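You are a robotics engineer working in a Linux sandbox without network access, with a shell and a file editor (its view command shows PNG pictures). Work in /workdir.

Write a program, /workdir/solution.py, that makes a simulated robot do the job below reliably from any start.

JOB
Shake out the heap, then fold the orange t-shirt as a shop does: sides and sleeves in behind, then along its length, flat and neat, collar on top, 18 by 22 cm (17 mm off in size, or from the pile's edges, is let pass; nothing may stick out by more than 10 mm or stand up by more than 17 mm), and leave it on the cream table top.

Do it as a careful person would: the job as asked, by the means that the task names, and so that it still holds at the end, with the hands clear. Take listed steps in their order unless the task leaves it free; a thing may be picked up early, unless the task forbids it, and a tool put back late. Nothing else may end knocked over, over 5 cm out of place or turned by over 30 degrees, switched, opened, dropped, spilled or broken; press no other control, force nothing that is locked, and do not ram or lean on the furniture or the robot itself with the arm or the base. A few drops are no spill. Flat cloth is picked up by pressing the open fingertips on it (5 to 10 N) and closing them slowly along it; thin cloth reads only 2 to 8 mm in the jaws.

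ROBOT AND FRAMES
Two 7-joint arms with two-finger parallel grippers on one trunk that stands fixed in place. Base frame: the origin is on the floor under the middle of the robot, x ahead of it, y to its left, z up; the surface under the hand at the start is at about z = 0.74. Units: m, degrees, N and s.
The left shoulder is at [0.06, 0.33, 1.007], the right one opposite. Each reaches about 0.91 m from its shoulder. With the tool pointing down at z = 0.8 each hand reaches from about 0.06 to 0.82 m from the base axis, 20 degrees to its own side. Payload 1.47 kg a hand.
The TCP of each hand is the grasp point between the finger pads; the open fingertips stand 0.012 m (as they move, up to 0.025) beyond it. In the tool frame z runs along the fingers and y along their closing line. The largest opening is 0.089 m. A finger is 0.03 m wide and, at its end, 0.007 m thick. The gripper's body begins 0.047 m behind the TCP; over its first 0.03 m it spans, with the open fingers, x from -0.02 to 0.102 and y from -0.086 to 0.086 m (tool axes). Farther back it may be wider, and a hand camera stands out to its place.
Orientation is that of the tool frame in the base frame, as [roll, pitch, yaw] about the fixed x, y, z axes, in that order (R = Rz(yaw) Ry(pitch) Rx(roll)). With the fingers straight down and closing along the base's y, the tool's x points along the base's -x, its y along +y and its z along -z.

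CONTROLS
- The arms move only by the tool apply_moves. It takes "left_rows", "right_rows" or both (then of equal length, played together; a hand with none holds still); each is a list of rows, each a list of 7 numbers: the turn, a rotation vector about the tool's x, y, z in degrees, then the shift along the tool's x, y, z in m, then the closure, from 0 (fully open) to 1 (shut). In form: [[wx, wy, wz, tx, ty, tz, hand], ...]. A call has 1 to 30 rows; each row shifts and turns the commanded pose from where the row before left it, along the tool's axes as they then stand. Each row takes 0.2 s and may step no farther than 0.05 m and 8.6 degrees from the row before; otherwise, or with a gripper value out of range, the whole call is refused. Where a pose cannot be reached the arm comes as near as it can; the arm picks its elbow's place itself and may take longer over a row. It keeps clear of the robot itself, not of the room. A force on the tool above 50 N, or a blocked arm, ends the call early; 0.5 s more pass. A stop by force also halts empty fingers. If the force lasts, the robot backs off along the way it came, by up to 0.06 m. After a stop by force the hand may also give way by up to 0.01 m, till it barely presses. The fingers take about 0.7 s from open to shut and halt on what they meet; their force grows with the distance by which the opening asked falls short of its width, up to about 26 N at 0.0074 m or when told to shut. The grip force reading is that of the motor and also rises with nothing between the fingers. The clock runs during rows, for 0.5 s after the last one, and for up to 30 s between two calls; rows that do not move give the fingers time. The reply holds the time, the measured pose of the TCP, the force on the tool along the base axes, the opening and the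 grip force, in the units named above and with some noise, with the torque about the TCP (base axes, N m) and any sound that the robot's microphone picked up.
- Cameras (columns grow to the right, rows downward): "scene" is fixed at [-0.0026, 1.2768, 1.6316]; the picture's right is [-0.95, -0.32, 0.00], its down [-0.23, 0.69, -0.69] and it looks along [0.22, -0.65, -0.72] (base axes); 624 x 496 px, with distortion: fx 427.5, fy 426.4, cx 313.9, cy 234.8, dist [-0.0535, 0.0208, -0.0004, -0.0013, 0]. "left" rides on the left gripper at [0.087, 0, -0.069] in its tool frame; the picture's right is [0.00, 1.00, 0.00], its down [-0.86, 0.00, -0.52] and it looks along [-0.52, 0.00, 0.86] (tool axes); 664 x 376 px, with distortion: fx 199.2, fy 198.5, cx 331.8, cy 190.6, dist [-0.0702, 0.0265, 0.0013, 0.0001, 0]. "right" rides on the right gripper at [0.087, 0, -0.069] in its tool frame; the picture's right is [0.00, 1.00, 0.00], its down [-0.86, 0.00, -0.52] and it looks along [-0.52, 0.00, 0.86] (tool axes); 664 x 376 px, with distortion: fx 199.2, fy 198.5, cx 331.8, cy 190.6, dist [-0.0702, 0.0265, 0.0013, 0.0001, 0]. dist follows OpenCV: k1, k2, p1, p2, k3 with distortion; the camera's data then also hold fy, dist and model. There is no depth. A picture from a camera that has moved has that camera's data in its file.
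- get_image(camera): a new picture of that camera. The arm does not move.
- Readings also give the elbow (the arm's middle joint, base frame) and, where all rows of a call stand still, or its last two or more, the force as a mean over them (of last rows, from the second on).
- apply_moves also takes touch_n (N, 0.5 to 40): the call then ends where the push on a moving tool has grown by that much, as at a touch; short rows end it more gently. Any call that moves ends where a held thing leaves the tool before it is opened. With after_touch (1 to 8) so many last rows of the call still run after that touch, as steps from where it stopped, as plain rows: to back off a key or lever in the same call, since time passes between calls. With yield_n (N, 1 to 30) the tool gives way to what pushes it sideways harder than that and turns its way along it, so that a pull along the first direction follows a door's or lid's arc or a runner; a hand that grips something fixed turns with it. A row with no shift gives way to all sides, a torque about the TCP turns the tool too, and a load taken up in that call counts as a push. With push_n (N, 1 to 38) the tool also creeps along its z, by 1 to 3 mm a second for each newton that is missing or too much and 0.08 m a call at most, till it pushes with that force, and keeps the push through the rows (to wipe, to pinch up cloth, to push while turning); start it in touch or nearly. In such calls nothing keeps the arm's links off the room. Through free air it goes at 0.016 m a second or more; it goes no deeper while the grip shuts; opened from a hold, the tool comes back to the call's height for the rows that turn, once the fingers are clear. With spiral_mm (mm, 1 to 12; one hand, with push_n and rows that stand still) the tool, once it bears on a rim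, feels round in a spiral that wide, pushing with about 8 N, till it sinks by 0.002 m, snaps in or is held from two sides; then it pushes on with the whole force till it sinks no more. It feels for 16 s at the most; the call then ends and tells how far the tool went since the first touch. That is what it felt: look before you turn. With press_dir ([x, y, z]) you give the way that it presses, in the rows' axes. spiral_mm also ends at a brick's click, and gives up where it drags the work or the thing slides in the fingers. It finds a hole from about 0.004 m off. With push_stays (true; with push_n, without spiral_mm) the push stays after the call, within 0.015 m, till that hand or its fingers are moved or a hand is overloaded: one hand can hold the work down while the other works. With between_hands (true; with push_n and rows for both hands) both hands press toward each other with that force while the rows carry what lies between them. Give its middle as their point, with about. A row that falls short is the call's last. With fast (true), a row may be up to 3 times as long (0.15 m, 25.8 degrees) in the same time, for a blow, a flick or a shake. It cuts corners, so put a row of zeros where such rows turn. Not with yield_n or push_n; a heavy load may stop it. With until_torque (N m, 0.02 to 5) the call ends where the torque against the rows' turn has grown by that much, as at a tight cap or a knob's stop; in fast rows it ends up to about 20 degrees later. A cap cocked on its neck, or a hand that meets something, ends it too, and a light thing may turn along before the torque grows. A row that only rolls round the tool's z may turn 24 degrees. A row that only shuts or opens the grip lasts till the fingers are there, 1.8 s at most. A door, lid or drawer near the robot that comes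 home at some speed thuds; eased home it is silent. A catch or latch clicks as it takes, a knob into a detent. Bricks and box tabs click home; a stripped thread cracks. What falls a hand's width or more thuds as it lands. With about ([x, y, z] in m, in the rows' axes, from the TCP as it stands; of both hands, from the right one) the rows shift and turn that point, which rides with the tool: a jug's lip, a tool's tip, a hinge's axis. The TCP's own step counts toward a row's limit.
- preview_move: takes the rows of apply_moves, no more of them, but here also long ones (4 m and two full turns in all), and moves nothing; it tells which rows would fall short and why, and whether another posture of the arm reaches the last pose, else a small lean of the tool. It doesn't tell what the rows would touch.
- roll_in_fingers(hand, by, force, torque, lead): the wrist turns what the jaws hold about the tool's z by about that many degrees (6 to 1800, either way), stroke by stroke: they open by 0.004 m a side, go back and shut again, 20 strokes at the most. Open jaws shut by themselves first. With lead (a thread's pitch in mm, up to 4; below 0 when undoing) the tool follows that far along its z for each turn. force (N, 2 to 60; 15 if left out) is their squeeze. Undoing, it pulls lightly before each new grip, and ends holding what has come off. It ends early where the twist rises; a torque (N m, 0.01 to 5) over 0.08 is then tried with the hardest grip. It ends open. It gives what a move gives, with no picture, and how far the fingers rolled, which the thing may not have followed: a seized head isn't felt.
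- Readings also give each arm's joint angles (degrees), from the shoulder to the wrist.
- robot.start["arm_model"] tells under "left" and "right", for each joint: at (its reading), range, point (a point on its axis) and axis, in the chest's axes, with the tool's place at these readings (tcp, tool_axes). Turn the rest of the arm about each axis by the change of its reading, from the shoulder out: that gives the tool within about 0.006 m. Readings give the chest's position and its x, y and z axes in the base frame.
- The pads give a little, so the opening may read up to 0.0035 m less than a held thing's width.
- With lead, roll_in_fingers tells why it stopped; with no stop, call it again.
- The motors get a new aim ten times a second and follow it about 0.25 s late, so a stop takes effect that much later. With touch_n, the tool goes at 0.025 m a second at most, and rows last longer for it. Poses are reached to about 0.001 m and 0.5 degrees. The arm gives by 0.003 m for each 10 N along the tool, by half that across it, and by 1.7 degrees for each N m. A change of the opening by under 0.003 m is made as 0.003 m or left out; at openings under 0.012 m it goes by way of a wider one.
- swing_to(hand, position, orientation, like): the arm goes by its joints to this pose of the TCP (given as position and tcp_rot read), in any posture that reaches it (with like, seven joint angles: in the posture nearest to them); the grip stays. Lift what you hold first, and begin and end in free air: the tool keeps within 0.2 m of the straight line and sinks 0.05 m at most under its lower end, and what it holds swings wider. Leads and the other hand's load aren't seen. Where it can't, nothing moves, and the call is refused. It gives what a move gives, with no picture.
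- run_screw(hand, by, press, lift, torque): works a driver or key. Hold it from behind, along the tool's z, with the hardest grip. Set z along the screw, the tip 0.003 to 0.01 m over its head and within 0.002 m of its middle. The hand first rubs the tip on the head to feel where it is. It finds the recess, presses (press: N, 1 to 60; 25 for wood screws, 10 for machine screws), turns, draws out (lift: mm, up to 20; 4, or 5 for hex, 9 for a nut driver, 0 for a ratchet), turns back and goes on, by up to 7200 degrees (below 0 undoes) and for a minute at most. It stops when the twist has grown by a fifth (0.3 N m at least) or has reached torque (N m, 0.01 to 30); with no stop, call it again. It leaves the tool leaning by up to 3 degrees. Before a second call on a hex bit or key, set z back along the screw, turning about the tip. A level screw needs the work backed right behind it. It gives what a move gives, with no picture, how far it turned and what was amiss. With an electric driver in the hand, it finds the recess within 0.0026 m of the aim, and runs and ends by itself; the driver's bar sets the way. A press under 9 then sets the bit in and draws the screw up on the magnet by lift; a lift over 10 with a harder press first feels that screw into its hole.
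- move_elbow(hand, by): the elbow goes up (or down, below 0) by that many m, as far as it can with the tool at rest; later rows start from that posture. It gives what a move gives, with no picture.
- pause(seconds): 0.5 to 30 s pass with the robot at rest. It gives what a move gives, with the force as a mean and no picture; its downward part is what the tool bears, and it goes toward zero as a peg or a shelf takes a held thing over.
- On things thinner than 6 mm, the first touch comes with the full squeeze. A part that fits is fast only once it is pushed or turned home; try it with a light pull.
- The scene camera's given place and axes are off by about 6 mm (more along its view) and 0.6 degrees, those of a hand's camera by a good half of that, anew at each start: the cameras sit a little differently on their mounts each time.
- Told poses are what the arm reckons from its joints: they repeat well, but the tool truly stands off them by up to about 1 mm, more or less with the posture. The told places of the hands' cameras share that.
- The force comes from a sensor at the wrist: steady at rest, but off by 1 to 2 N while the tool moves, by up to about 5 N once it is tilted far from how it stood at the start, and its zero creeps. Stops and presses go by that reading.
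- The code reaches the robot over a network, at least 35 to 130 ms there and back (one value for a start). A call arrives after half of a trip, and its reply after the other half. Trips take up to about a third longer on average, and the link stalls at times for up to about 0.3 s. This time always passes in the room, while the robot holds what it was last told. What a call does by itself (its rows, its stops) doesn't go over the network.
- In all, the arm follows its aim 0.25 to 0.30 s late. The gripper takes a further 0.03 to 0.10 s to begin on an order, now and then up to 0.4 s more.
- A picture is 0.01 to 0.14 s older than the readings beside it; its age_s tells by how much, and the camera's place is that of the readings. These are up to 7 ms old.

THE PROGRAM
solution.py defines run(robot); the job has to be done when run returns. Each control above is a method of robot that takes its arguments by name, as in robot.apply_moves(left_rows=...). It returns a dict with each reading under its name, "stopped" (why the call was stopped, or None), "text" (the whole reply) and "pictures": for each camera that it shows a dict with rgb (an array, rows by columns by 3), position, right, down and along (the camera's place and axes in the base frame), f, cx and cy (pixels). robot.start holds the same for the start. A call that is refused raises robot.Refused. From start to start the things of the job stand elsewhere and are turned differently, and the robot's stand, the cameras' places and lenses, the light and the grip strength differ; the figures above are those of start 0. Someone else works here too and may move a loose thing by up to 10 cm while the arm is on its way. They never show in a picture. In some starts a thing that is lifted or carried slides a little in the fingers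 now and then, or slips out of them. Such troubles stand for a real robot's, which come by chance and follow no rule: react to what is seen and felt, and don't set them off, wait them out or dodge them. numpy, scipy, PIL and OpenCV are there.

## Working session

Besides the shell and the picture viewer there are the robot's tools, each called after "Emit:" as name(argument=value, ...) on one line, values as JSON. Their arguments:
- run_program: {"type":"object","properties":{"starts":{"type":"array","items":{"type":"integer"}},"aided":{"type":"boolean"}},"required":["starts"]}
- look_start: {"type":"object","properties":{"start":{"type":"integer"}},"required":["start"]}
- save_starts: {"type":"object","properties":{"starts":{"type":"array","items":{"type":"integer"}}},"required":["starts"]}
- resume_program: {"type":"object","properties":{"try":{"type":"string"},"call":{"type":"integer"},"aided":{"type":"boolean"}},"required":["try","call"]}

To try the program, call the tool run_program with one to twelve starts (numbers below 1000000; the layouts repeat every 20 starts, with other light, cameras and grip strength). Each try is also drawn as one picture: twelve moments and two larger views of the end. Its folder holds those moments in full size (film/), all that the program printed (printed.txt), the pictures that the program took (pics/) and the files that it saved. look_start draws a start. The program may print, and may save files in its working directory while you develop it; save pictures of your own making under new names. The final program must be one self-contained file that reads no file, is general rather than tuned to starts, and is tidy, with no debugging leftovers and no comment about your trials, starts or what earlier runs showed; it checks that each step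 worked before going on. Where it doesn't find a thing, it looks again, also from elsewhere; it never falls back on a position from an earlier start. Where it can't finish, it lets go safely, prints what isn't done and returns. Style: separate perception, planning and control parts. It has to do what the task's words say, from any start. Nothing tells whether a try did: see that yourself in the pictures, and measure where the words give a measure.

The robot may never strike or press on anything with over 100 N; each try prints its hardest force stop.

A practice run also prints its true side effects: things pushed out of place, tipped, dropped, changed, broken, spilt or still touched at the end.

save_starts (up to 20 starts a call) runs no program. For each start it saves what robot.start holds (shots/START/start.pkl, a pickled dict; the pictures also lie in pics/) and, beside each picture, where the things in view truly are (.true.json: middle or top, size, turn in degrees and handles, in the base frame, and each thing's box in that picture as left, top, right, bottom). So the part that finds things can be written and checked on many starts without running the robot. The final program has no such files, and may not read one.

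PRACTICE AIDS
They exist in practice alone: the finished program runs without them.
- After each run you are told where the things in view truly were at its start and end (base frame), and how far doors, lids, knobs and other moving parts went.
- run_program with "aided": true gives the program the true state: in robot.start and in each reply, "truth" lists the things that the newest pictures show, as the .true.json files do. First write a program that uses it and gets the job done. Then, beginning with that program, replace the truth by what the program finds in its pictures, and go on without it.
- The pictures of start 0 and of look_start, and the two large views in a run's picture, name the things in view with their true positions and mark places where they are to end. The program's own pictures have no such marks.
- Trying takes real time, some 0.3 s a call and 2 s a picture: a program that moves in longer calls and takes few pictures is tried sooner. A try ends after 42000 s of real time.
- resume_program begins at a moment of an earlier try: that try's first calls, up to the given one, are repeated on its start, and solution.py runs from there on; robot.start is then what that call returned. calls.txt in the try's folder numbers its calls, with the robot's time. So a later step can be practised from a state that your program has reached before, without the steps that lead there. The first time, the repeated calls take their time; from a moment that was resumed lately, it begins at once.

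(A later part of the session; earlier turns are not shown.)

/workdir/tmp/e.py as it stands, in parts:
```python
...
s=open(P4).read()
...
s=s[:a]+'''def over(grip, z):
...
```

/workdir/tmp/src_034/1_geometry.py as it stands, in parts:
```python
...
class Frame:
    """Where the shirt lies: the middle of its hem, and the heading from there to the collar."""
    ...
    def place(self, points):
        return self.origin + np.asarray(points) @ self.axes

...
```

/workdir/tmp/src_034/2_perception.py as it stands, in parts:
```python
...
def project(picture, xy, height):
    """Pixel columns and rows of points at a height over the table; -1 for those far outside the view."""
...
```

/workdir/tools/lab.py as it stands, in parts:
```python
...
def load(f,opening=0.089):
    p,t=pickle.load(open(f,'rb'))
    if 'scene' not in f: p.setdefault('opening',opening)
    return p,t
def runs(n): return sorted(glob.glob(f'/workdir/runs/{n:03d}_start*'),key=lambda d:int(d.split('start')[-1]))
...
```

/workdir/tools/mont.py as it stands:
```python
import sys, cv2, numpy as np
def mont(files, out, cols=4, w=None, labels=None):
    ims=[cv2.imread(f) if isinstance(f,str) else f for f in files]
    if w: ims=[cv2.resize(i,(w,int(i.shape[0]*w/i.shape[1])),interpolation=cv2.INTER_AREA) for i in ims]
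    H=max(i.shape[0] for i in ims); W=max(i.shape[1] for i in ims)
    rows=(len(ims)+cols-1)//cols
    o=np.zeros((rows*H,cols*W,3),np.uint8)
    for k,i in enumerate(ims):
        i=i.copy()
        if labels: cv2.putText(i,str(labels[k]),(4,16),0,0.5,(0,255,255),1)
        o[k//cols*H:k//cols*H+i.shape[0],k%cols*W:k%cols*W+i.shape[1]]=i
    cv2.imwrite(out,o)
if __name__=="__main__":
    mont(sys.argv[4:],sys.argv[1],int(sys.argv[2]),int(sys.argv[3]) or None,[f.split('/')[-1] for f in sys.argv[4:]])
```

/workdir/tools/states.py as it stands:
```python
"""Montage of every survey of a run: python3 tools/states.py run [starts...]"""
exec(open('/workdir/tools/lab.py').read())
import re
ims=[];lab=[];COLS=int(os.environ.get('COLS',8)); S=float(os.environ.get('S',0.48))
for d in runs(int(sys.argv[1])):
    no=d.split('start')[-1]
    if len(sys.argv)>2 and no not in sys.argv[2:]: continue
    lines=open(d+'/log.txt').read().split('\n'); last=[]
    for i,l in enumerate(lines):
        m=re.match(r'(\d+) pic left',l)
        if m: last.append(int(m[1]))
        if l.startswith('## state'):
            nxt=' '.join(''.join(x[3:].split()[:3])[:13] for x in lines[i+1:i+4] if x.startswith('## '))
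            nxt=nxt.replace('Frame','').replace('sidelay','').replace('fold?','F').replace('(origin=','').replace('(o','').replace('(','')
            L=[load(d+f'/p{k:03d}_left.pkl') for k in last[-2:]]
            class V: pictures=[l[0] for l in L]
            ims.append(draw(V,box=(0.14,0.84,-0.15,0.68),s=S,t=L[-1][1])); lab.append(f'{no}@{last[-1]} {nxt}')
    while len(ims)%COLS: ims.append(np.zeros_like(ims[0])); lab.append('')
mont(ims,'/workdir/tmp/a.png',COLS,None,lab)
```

View /workdir/tmp/a.png

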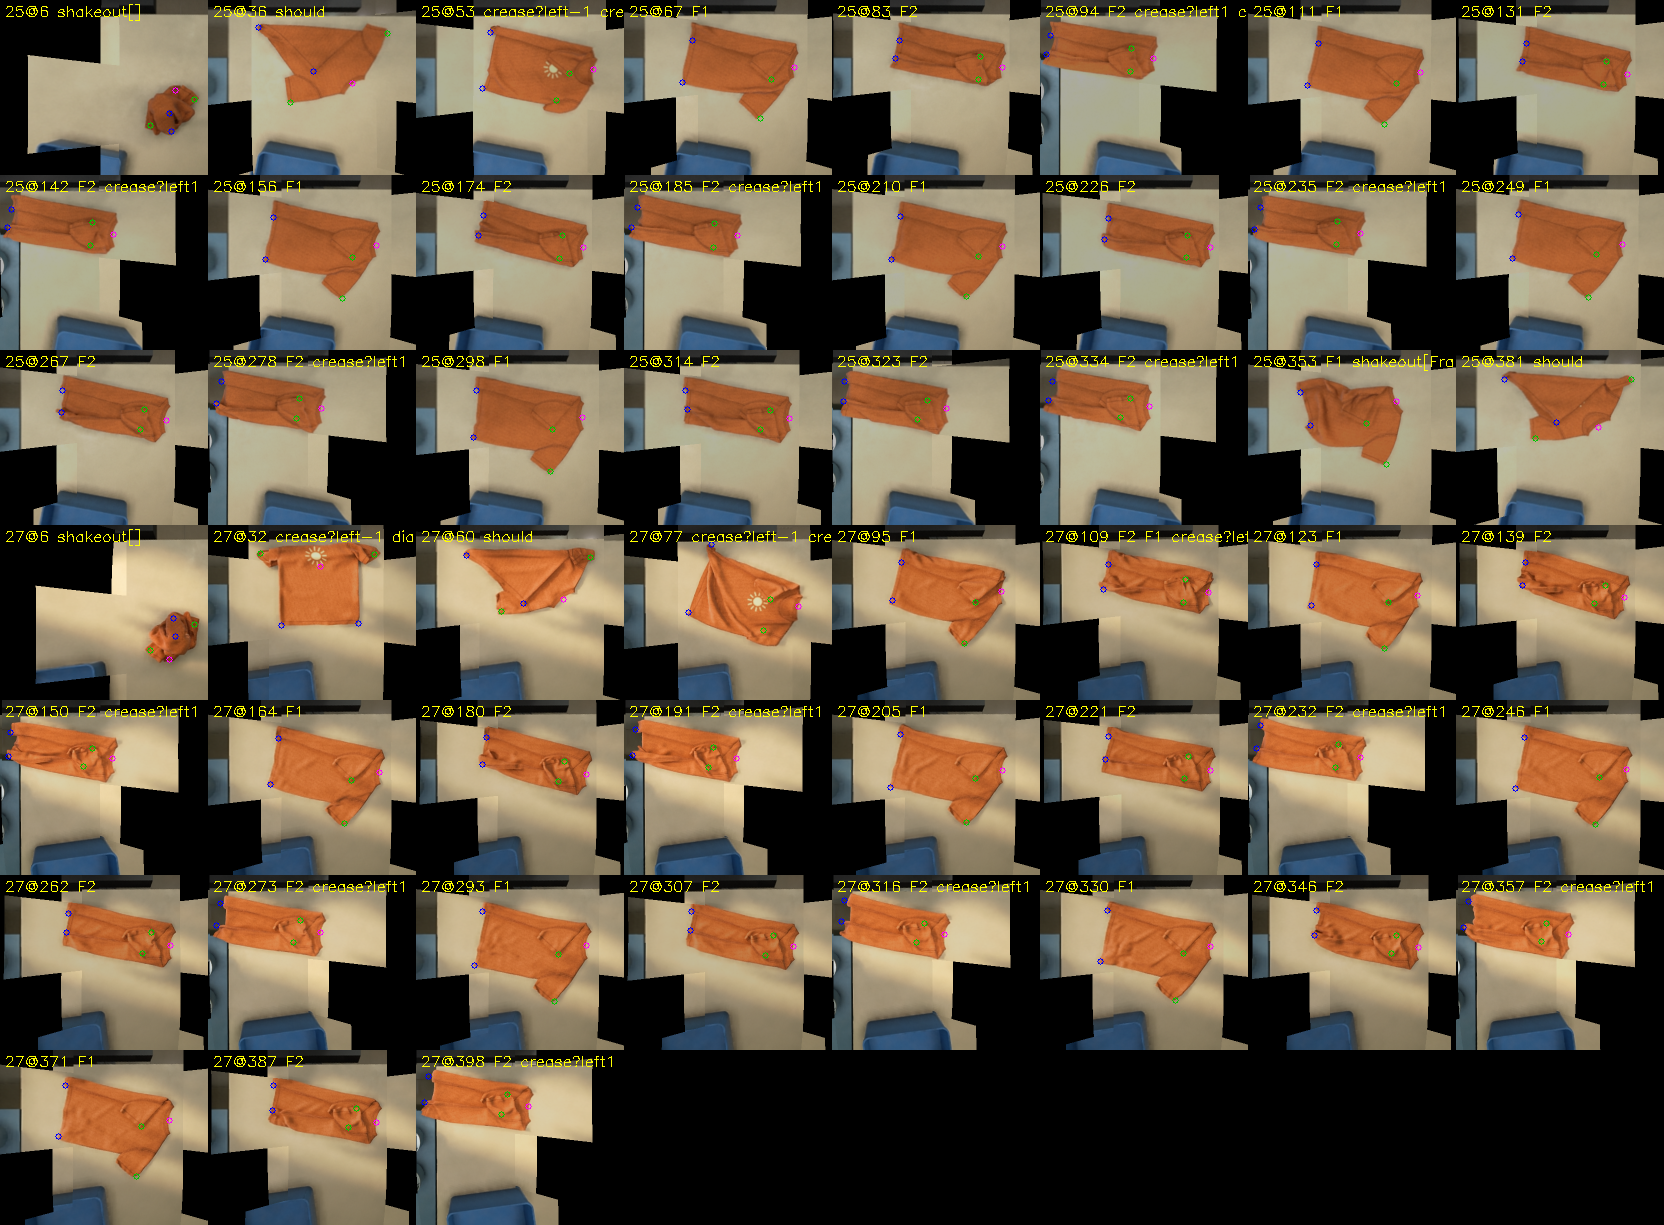

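```bash
cd /workdir; COLS=6 S=0.75 python3 tools/states.py 34 33; grep -E "^## (fold|crease|shake)" runs/034_start33/log.txt | cut -c1-260 | head -30; for k in 22 24 28 29 30 32 34 36 37; do echo $k;  grep -E "^## (fold|hem|back)" runs/034_start$k/log.txt | sed -E 's/Frame\([^)]*\)[^)]*\)+//g' | cut -c1-220; done
```

```text
## shake out [] 0.030576 0
## crease? left -1 False 0.011
## crease? right -1 False 0.008
## crease? left -1 False 0.011
## crease? right -1 False 0.006
## fold? 1 Frame(origin=array([0.25918006, 0.19775215]), angle=51.02217425710331) 1.0 False hem65 collar17 fold+74 seam-7 slv-5 sh-5 exc81
## crease? left 1 True 0.075
## crease? left -1 False 0.006
## crease? right -1 False 0.007
## fold? 1 Frame(origin=array([0.32308984, 0.11635254]), angle=76.03075579975827) 1.12 False hem3 collar13 fold+10 seam-7 slv-51 sh-14 exc39
## crease? left 1 True 0.012
## crease? right 1 True 0.003
## fold? 1 Frame(origin=array([0.33147842, 0.11472159]), angle=76.83991985467178) 1.24 False hem4 collar13 fold+4 seam-5 slv-50 sh-16 exc40
## crease? left -1 False 0.009
## crease? right -1 False 0.002
## fold? 1 Frame(origin=array([0.3258075 , 0.12105928]), angle=80.93912032686352) 1.3599999999999999 False hem7 collar25 fold+17 seam-7 slv-85 sh-35 exc53
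## crease? left 1 True 0.018
## shake out [Frame(origin=array([0.39622856, 0.11087179]), angle=81.60471726888805), Frame(origin=array([0.39622856, 0.11087179]), angle=81.60471726888805)] 0.10065199999999999 0
## shake out [Frame(origin=array([0.375768 , 0.4169663]), angle=-123.24043917450204)] 0.086148 0
## shake out [Frame(origin=array([0.39394475, 0.37683994]), angle=-125.58675359534483)] 0.085244 0
## shake out [Frame(origin=array([0.2876672 , 0.44282354]), angle=-89.973885112159)] 0.097012 0
22
## fold? 1  1.0 True hem3 collar6 fold+7 seam-6 slv-23 sh-8 exc20
## fold? 2  1.0 True hem10 collar9 fold+7 fold-7 exc11
## fold? 2  1.0 True hem8 collar8 fold+8 fold-7 exc11
## back 0.0
## hem   [0.0036 0.0019]
24
## fold? 1  1.0 True hem7 collar12 fold+5 seam-7 slv-19 sh-6 exc18
## fold? 2  1.0 True hem8 collar17 fold+5 fold-5 exc15
## fold? 2  1.0 True hem7 collar17 fold+6 fold-5 exc14
## back 0.05
## hem   [-0.0077  0.0003]
28
## fold? 1  1.0 True hem5 collar8 fold+6 seam-9 slv-6 sh-3 exc17
## fold? 2  1.0 True hem10 collar4 fold+7 fold-7 exc14
## fold? 2  1.0 True hem9 collar6 fold+5 fold-5 exc9
## back 0.0
## hem   [ 0.0124 -0.0111]
29
## fold? 1  1.0 True hem3 collar13 fold+12 seam-5 slv-16 sh-2 exc14
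## fold? 2  1.0 True hem8 collar14 fold+5 fold-4 exc16
## fold? 2  1.0 True hem9 collar13 fold+4 fold-4 exc15
## back 0.0
## hem   [0.008  0.0028]
30
## fold? 1  1.0 False hem9 collar9 fold+17 seam-7 slv-7 sh-2 exc20
## fold? 1  1.12 True hem6 collar8 fold+5 seam-10 slv-5 sh-3 exc16
## fold? 2  1.12 True hem7 collar6 fold+3 fold-3 exc7
## fold? 2  1.12 True hem9 collar6 fold+4 fold-7 exc9
## back 0.0
## hem   [ 0.0108 -0.002 ]
32
## fold? 1  1.0 False hem4 collar12 fold+6 seam-8 slv-55 sh-18 exc42
## fold? 1  1.12 True hem6 collar6 fold+6 seam-7 slv-29 sh-6 exc26
## fold? 2  1.12 True hem6 collar9 fold+4 fold-3 exc10
## fold? 2  1.12 True hem5 collar8 fold+4 fold-4 exc10
## back 0.0
## hem   [0.0047 0.0017]
34
## fold? 1  1.0 True hem3 collar8 fold+9 seam-7 slv-15 sh-4 exc17
## fold? 2  1.0 True hem7 collar9 fold+6 fold-8 exc10
## fold? 2  1.0 True hem10 collar7 fold+5 fold-7 exc10
## back 0.0
## hem   [ 0.0071 -0.0026]
36
## fold? 1  1.0 False hem4 collar6 fold+8 seam-6 slv-23 sh-6 exc19
## fold? 1  1.12 True hem7 collar6 fold+3 seam-2 slv-8 sh-3 exc11
## fold? 2  1.12 True hem7 collar6 fold+3 fold-3 exc9
## fold? 2  1.12 True hem8 collar7 fold+3 fold-3 exc7
## back 0.005
## hem   [ 0.     -0.0024]
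37
## fold? 1  1.0 True hem2 collar8 fold+3 seam-2 slv-35 sh-5 exc28
## fold? 2  1.0 True hem6 collar9 fold+3 fold-5 exc10
## fold? 2  1.0 True hem10 collar10 fold+5 fold-4 exc12
## back 0.05
## hem   [-0.0083  0.0142]
```

View /workdir/tmp/a.png

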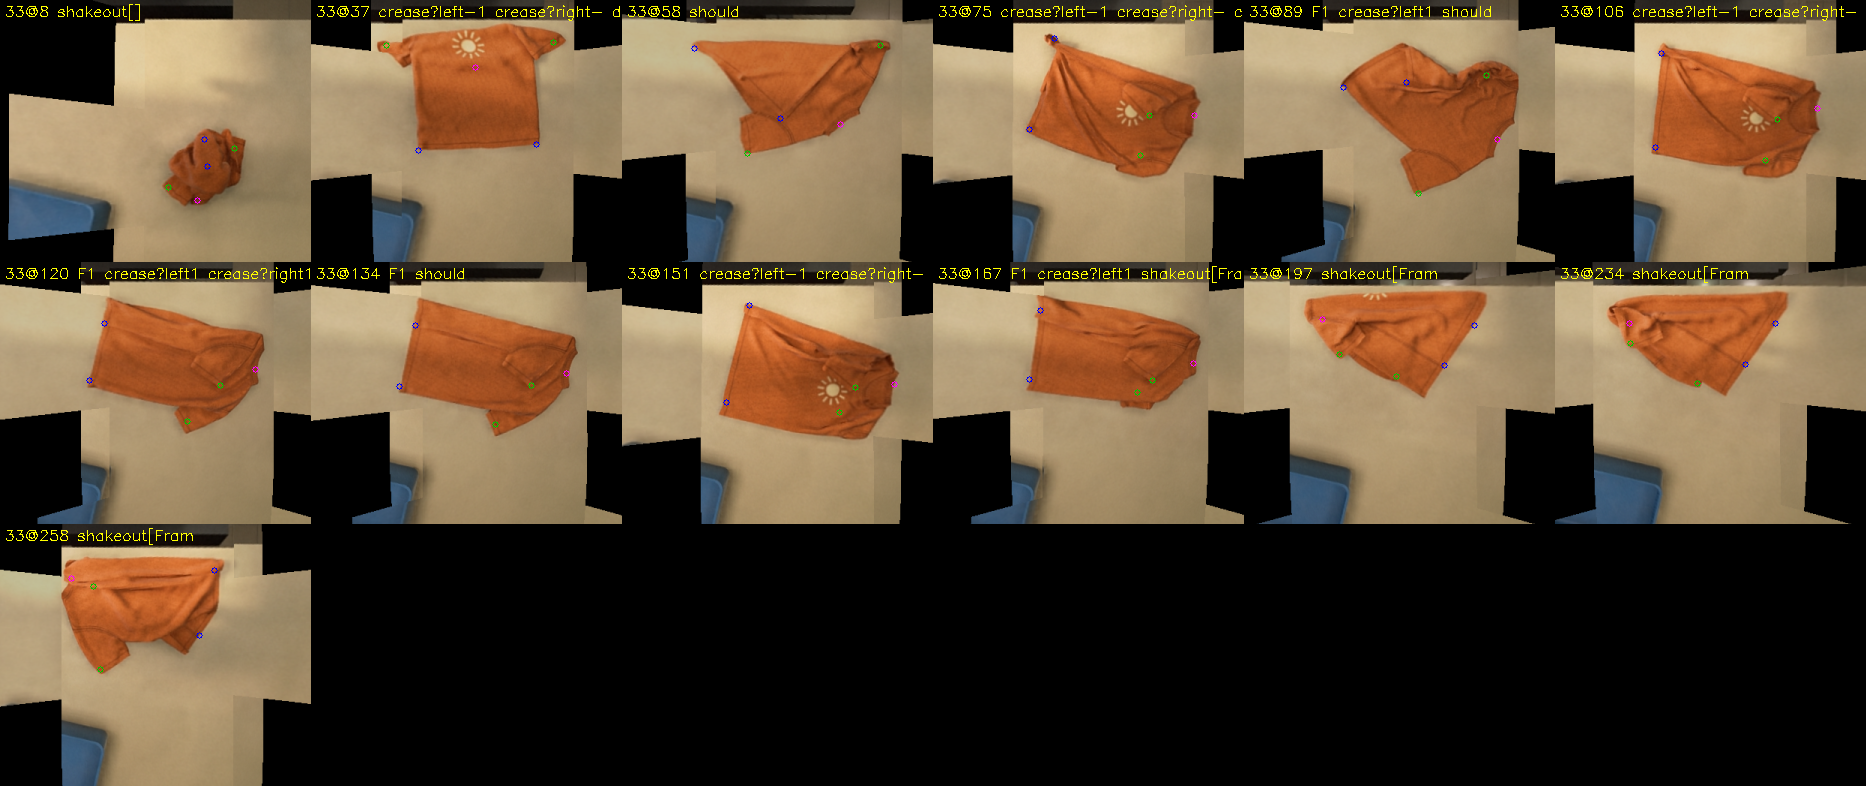

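```bash
cd /workdir; sed -n '/^74 pic/,/^88 pic/p' runs/034_start33/log.txt | cut -c1-300; cat tools/lab.py; cat tools/stereo.py
```

```text
import sys,glob,pickle,json,os; sys.path[:0]=['/workdir','/workdir/tools']
import numpy as np, cv2
for f in sorted(glob.glob('/workdir/src/[123]_*.py')): exec(open(f).read())
from mont import mont
def load(f,opening=0.089):
    p,t=pickle.load(open(f,'rb'))
    if 'scene' not in f: p.setdefault('opening',opening)
    return p,t
def runs(n): return sorted(glob.glob(f'/workdir/runs/{n:03d}_start*'),key=lambda d:int(d.split('start')[-1]))
def pics(d,cam=''): return sorted(glob.glob(d+f'/p[0-9]*_{cam}*.pkl'))
BOX=(0.14,0.82,-0.15,0.72)
def px(xy,box=BOX,s=1.0): return ((np.asarray(xy)-[box[0],box[2]])/CELL*s)[...,::-1].round().astype(np.int32)
def draw(view,box=BOX,s=1.0,t=None,shapes=(),grips=(),foreign=False,height=0.003):
    acc=np.zeros((*CELLS,3)); W=np.zeros(CELLS)
    for p in view.pictures:
        rgb,seen=from_above(p,height); w=np.minimum(ndimage.distance_transform_edt(seen),10)*(1e-3 if W.any() else 1)
        acc+=w[...,None]*rgb[...,::-1]*(170/np.percentile(rgb[seen].max(1),60)); W+=w
    im=np.clip(acc/np.maximum(W,1e-9)[...,None],0,255).astype(np.uint8)
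    if foreign: im[view.to_border<0]=(im[view.to_border<0]*0.5+[60,0,60]).astype(np.uint8)
    a=((np.array([box[0],box[2]])-CORNER)/CELL).round().astype(int); b=((np.array([box[1],box[3]])-CORNER)/CELL).round().astype(int)
    im=cv2.resize(im[a[0]:b[0],a[1]:b[1]],None,fx=s,fy=s,interpolation=cv2.INTER_AREA if s<1 else cv2.INTER_CUBIC).copy()
    if t:
        for k,q in enumerate(t['own_corners']+[t['neck']]):
            cv2.circle(im,tuple(px(q[:2],box,s).tolist()),3,[(255,0,0),(255,0,0),(0,200,0),(0,200,0),(255,0,255)][k],1)
    for sh in shapes: cv2.polylines(im,[px(sh,box,s)],True,(255,255,0),1)
    for g in grips: cv2.line(im,tuple(px(g.edge,box,s).tolist()),tuple(px(g.point,box,s).tolist()),(0,0,0),2)
    return im
"""Height maps from the last two left pictures: stereo.py run starts"""
exec(open('/workdir/tools/lab.py').read())
def heights(pair, centre):
    g = centre + 0.001*np.moveaxis(np.mgrid[-140:140, -150:150], 0, -1)
    hs = np.arange(-0.004, 0.07, 0.001); cost=[]
    def hp(p):
        im=np.log(np.asarray(p['rgb'],np.float32).sum(2)+20); return im
    ims=[hp(p) for p in pair]
    for h in hs:
        w=[cv2.remap(im,*project(p,g,h),cv2.INTER_CUBIC) for im,p in zip(ims,pair)]
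        w=[cv2.GaussianBlur(a,(0,0),0.8)-cv2.GaussianBlur(a,(0,0),4) for a in w]
        B=lambda a:cv2.GaussianBlur(a,(0,0),6)
        cost.append(B(w[0]*w[1])/np.sqrt(B(w[0]**2)*B(w[1]**2)+1e-12))
    cost=np.array(cost); best=cost.argmax(0)
    rgb=cv2.remap(np.asarray(pair[0]['rgb']),*project(pair[0],g,0.028),cv2.INTER_CUBIC)
    return hs[best],cost.max(0),rgb
if __name__=='__main__':
  ims=[];lab=[]
  for d in runs(int(sys.argv[1])):
    no=d.split('start')[-1]
    if no not in sys.argv[2:]: continue
    L=[load(f) for f in pics(d,'left')[-2:]]; t=L[-1][1]
    H,C,rgb=heights([x[0] for x in L],np.array(t['centre'][:2]))
    r=rgb.astype(float); m=ndimage.binary_erosion(ndimage.binary_fill_holes(largest(r[...,0]-r[...,1]>0.17*(r[...,0]+r[...,1]))),iterations=6)&(C>0.5)
    print(no,t['top_z'],'pcts',np.round(np.percentile(H[m],[5,25,50,75,95,99]),3),'cover',round(m.sum()/1e6,4))
    col=cv2.applyColorMap(np.clip(H/0.05*255,0,255).astype(np.uint8),cv2.COLORMAP_JET); col[C<0.5]=0
    ims+= [rgb[...,::-1].copy(),col]; lab+=[f'{no} {t["top_z"]}','']
  mont(ims,'/workdir/tmp/a.png',6,None,lab)
```

```bash
cd /workdir; awk '$1>=72 && $1<=90 || /^##/' runs/034_start33/log.txt | awk '$1>=72 && $1<=90' | cut -c1-330; python3 tools/stereo.py 34 22 24 28 29 30 32 34 36 37
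```

```text
72 apply 3r 4/1.4 t141.0 l[0.442,0.354,1.154] F-0.4 w88.4 q[8,-16,-14,102,6,94,-96] e[0.03,0.35,1.3] 
73 pic left [[0.242, 0.174, 0.778], [0.483, 0.107, 0.751], [0.553, 0.403, 0.741], [0.447, 0.426, 0.745]] [0.447, 0.547, 0.746] 0.779 0.69
74 apply 9r 7/2.7 t143.7 l[0.445,0.305,1.154] F0.2 w88.4 q[-11,-15,17,102,-5,94,95] e[0.03,0.31,1.3] 
75 pic left [[0.242, 0.174, 0.778], [0.483, 0.107, 0.751], [0.553, 0.403, 0.741], [0.447, 0.426, 0.745]] [0.447, 0.547, 0.746] 0.779 0.69
76 apply 3r 8/3.4 t147.1 l[0.589,0.422,0.88] F-0.2 w69.5 q[-16,18,6,109,-2,53,42] e[0.2,0.36,1.27] 
77 apply 4r 4/1.5 t148.6 r[0.435,0.154,0.883] F1.5 w69.5 q[41,33,15,87,-9,62,-12] e[0.2,-0.19,1.23] 
78 pic left [[0.242, 0.174, 0.778], [0.483, 0.107, 0.751], [0.553, 0.403, 0.741], [0.447, 0.426, 0.745]] [0.447, 0.547, 0.746] 0.779 0.69
79 pic right [[0.242, 0.174, 0.778], [0.483, 0.107, 0.751], [0.553, 0.403, 0.741], [0.447, 0.426, 0.745]] [0.447, 0.547, 0.746] 0.779 0.69
80 apply 3r 16/2.0 t150.6 l[0.589,0.422,0.763] F0.2 w69.5 q[-14,30,5,112,-4,38,43] e[0.25,0.37,1.23] r[0.433,0.153,0.763] F1.9 w69.5 q[43,42,11,92,-10,46,-11] e[0.22,-0.16,1.19] 
81 apply 8r 102/2.9 t153.5 l[0.566,0.444,0.767] F9.1 w4.8 q[-17,27,4,118,-4,35,40] e[0.23,0.38,1.25] r[0.402,0.167,0.768] F9.0 w6.3 q[45,40,12,95,-11,45,-8] e[0.21,-0.16,1.2] 
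82 apply 14r 125/3.5 t157.0 l[0.724,0.423,1.112] F0.6 w4.8 q[-10,30,3,57,-1,77,60] e[0.25,0.36,1.23] r[0.638,0.067,1.113] F0.0 w6.1 q[27,34,14,53,-9,73,-49] e[0.24,-0.22,1.22] 
83 apply 16r 159/3.8 t160.8 l[0.367,0.517,0.773] F0.3 w4.8 q[-24,3,-7,152,1,25,36] e[0.12,0.36,1.3] r[0.29,0.156,0.779] F0.3 w6.1 q[47,29,18,113,-14,39,-12] e[0.17,-0.18,1.24] 
84 apply 8r 60/2.4 t163.2 l[0.323,0.54,0.868] F-0.2 w40.3 q[-32,-18,-7,153,-4,44,32] e[0.02,0.32,1.3] r[0.24,0.154,0.869] F-0.2 w39.9 q[48,16,23,114,-8,50,-12] e[0.13,-0.22,1.27] 
85 apply 4r 14/1.6 t164.8 r[0.298,-0.25,1.064] F0.2 w88.8 q[25,-45,-4,138,-3,87,-8] e[-0.1,-0.41,1.25] 
86 apply 3r 5/2.0 t166.8 l[0.379,0.298,1.134] F0.2 w88.8 q[-25,-32,26,116,4,93,88] e[-0.03,0.26,1.28] 
87 pic left [[0.371, 0.113, 0.758], [0.36, 0.283, 0.756], [0.34, 0.496, 0.757], [0.655, 0.313, 0.744]] [0.51, 0.524, 0.742] 0.784 0.72
88 apply 9r 7/2.6 t169.4 l[0.379,0.344,1.134] F0.0 w88.8 q[14,-30,-17,116,2,93,-91] e[-0.03,0.37,1.29] 
89 pic left [[0.371, 0.113, 0.758], [0.36, 0.283, 0.756], [0.34, 0.496, 0.757], [0.655, 0.313, 0.744]] [0.51, 0.524, 0.742] 0.784 0.72
90 apply 3r 9/4.0 t173.4 l[0.599,0.439,0.888] F1.3 w50.0 q[8,21,-22,104,10,56,-80] e[0.21,0.33,1.26] 
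22 0.788 pcts [0.008 0.018 0.022 0.027 0.062 0.07 ] cover 0.0239
24 0.776 pcts [0.005 0.014 0.028 0.037 0.068 0.07 ] cover 0.0112
28 0.776 pcts [0.001 0.011 0.016 0.026 0.07  0.07 ] cover 0.0162
29 0.778 pcts [0.004 0.016 0.027 0.044 0.07  0.07 ] cover 0.0057
30 0.782 pcts [0.003 0.015 0.023 0.041 0.065 0.068] cover 0.0077
32 0.779 pcts [0.023 0.041 0.046 0.05  0.056 0.059] cover 0.0234
34 0.785 pcts [0.013 0.022 0.035 0.044 0.053 0.061] cover 0.0144
36 0.779 pcts [-0.004  0.     0.006  0.011  0.054  0.063] cover 0.0039
37 0.779 pcts [0.015 0.027 0.033 0.04  0.044 0.05 ] cover 0.0296
```

View /workdir/tmp/a.png

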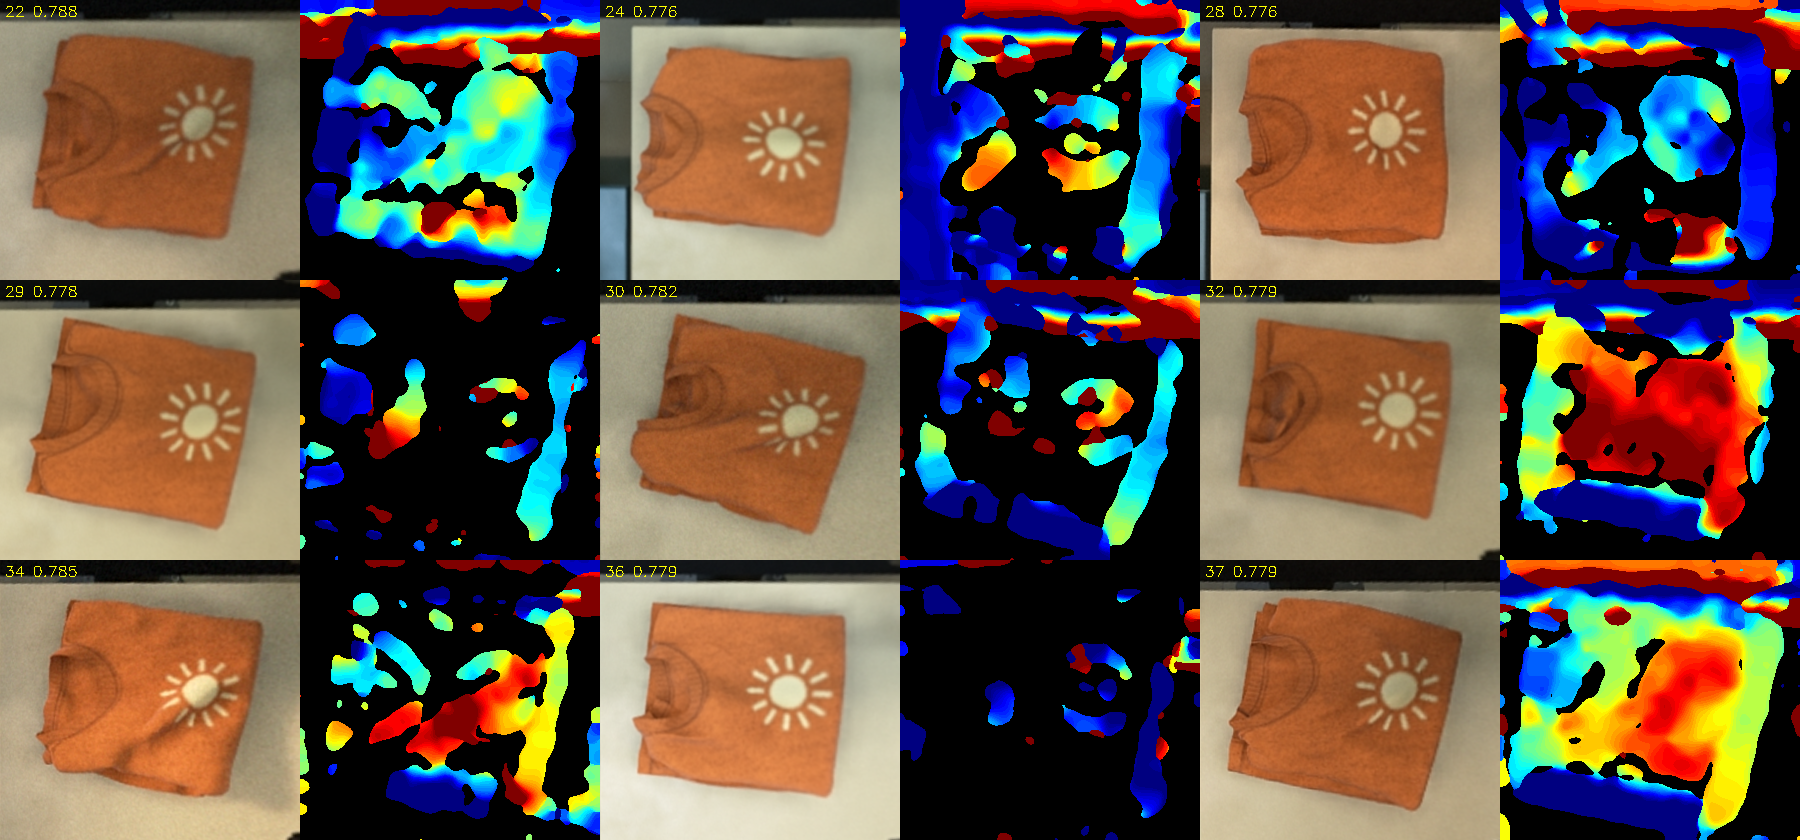

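```bash
cd /workdir; cat > tools/flat.py <<'E'
"""Hub, strip before and after the slide, and pile in the shirt's frame: flat.py run starts"""
exec(open('/workdir/tools/lab.py').read())
import re
def local_img(pic,frame,h,box=(-0.04,0.46,-0.27,0.12),s=float(os.environ.get('S',1.1))):
    a=np.arange(box[0],box[1],0.001/s); b=np.arange(box[3],box[2],-0.001/s)
    L=np.stack(np.meshgrid(a,b),-1); g=frame.place(L)
    im=cv2.remap(np.asarray(pic['rgb']),*project(pic,g,h),cv2.INTER_CUBIC)[...,::-1].astype(float)
    im=np.clip(im*200/np.percentile(im[...,2],60),0,255).astype(np.uint8).copy()
    def P(p): return (int((p[0]-box[0])*1000*s),int((box[3]-p[1])*1000*s))
    for y in (-0.09,0,0.09): cv2.line(im,P((box[0],y)),P((box[1],y)),(255,255,0),1)
    for x in (0,0.2165,0.433): cv2.line(im,P((x,box[2])),P((x,box[3])),(255,255,0),1)
    return im
def states(d):
    out=[];last=[]
    for l in open(d+'/log.txt'):
        m=re.match(r'(\d+) pic left',l)
        if m: last.append(int(m[1]))
        m=re.match(r'## fold\? (\d) Frame\(origin=array\(\[\s*(\S+)\s*,\s*(\S+?)\s*\]\), angle=(\S+?)\) \S+ (\w+)',l)
        if m: out.append((int(m[1]),Frame(np.array([float(m[2]),float(m[3])]),float(m[4])),m[5]=='True',last[-2:]))
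        if l.startswith('## pile'): out.append((3,out[-1][1],True,last[-2:]))
        m=re.match(r'## back (\S+)',l)
        if m: out[-1]=out[-1]; back=float(m[1])
        if l.startswith('## pile'): out[-1]=(3,Frame(out[-1][1].place([back,0]),out[-1][1].angle),True,last[-2:])
    return out
if __name__=='__main__':
  ims=[];lab=[]
  for d in runs(int(sys.argv[1])):
    no=d.split('start')[-1]
    if len(sys.argv)>2 and no not in sys.argv[2:]: continue
    S=[s for s in states(d) if s[2]]
    if not S or S[-1][0]!=3: continue
    for k,f,_,ks in S[-4:]:
        p,t=load(d+f'/p{ks[0]:03d}_left.pkl')
        im=local_img(p,f,(0,0.004,0.008,0.02)[k],box=(-0.04,0.46,-0.12,0.12) if k>1 else (-0.04,0.46,-0.27,0.12))
        if k==1: im=cv2.resize(im,None,fx=0.24/0.39,fy=0.24/0.39)
        ims.append(im); lab.append(f'{no}@{ks[0]} {t and t["top_z"]}')
  H=max(i.shape[0] for i in ims); W=max(i.shape[1] for i in ims)
  ims=[cv2.copyMakeBorder(i,0,H-i.shape[0],0,W-i.shape[1],0) for i in ims]
  mont(ims,'/workdir/tmp/a.png',4,None,lab)
E
S=1.0 python3 tools/flat.py 34
```

```text
(no output)
```

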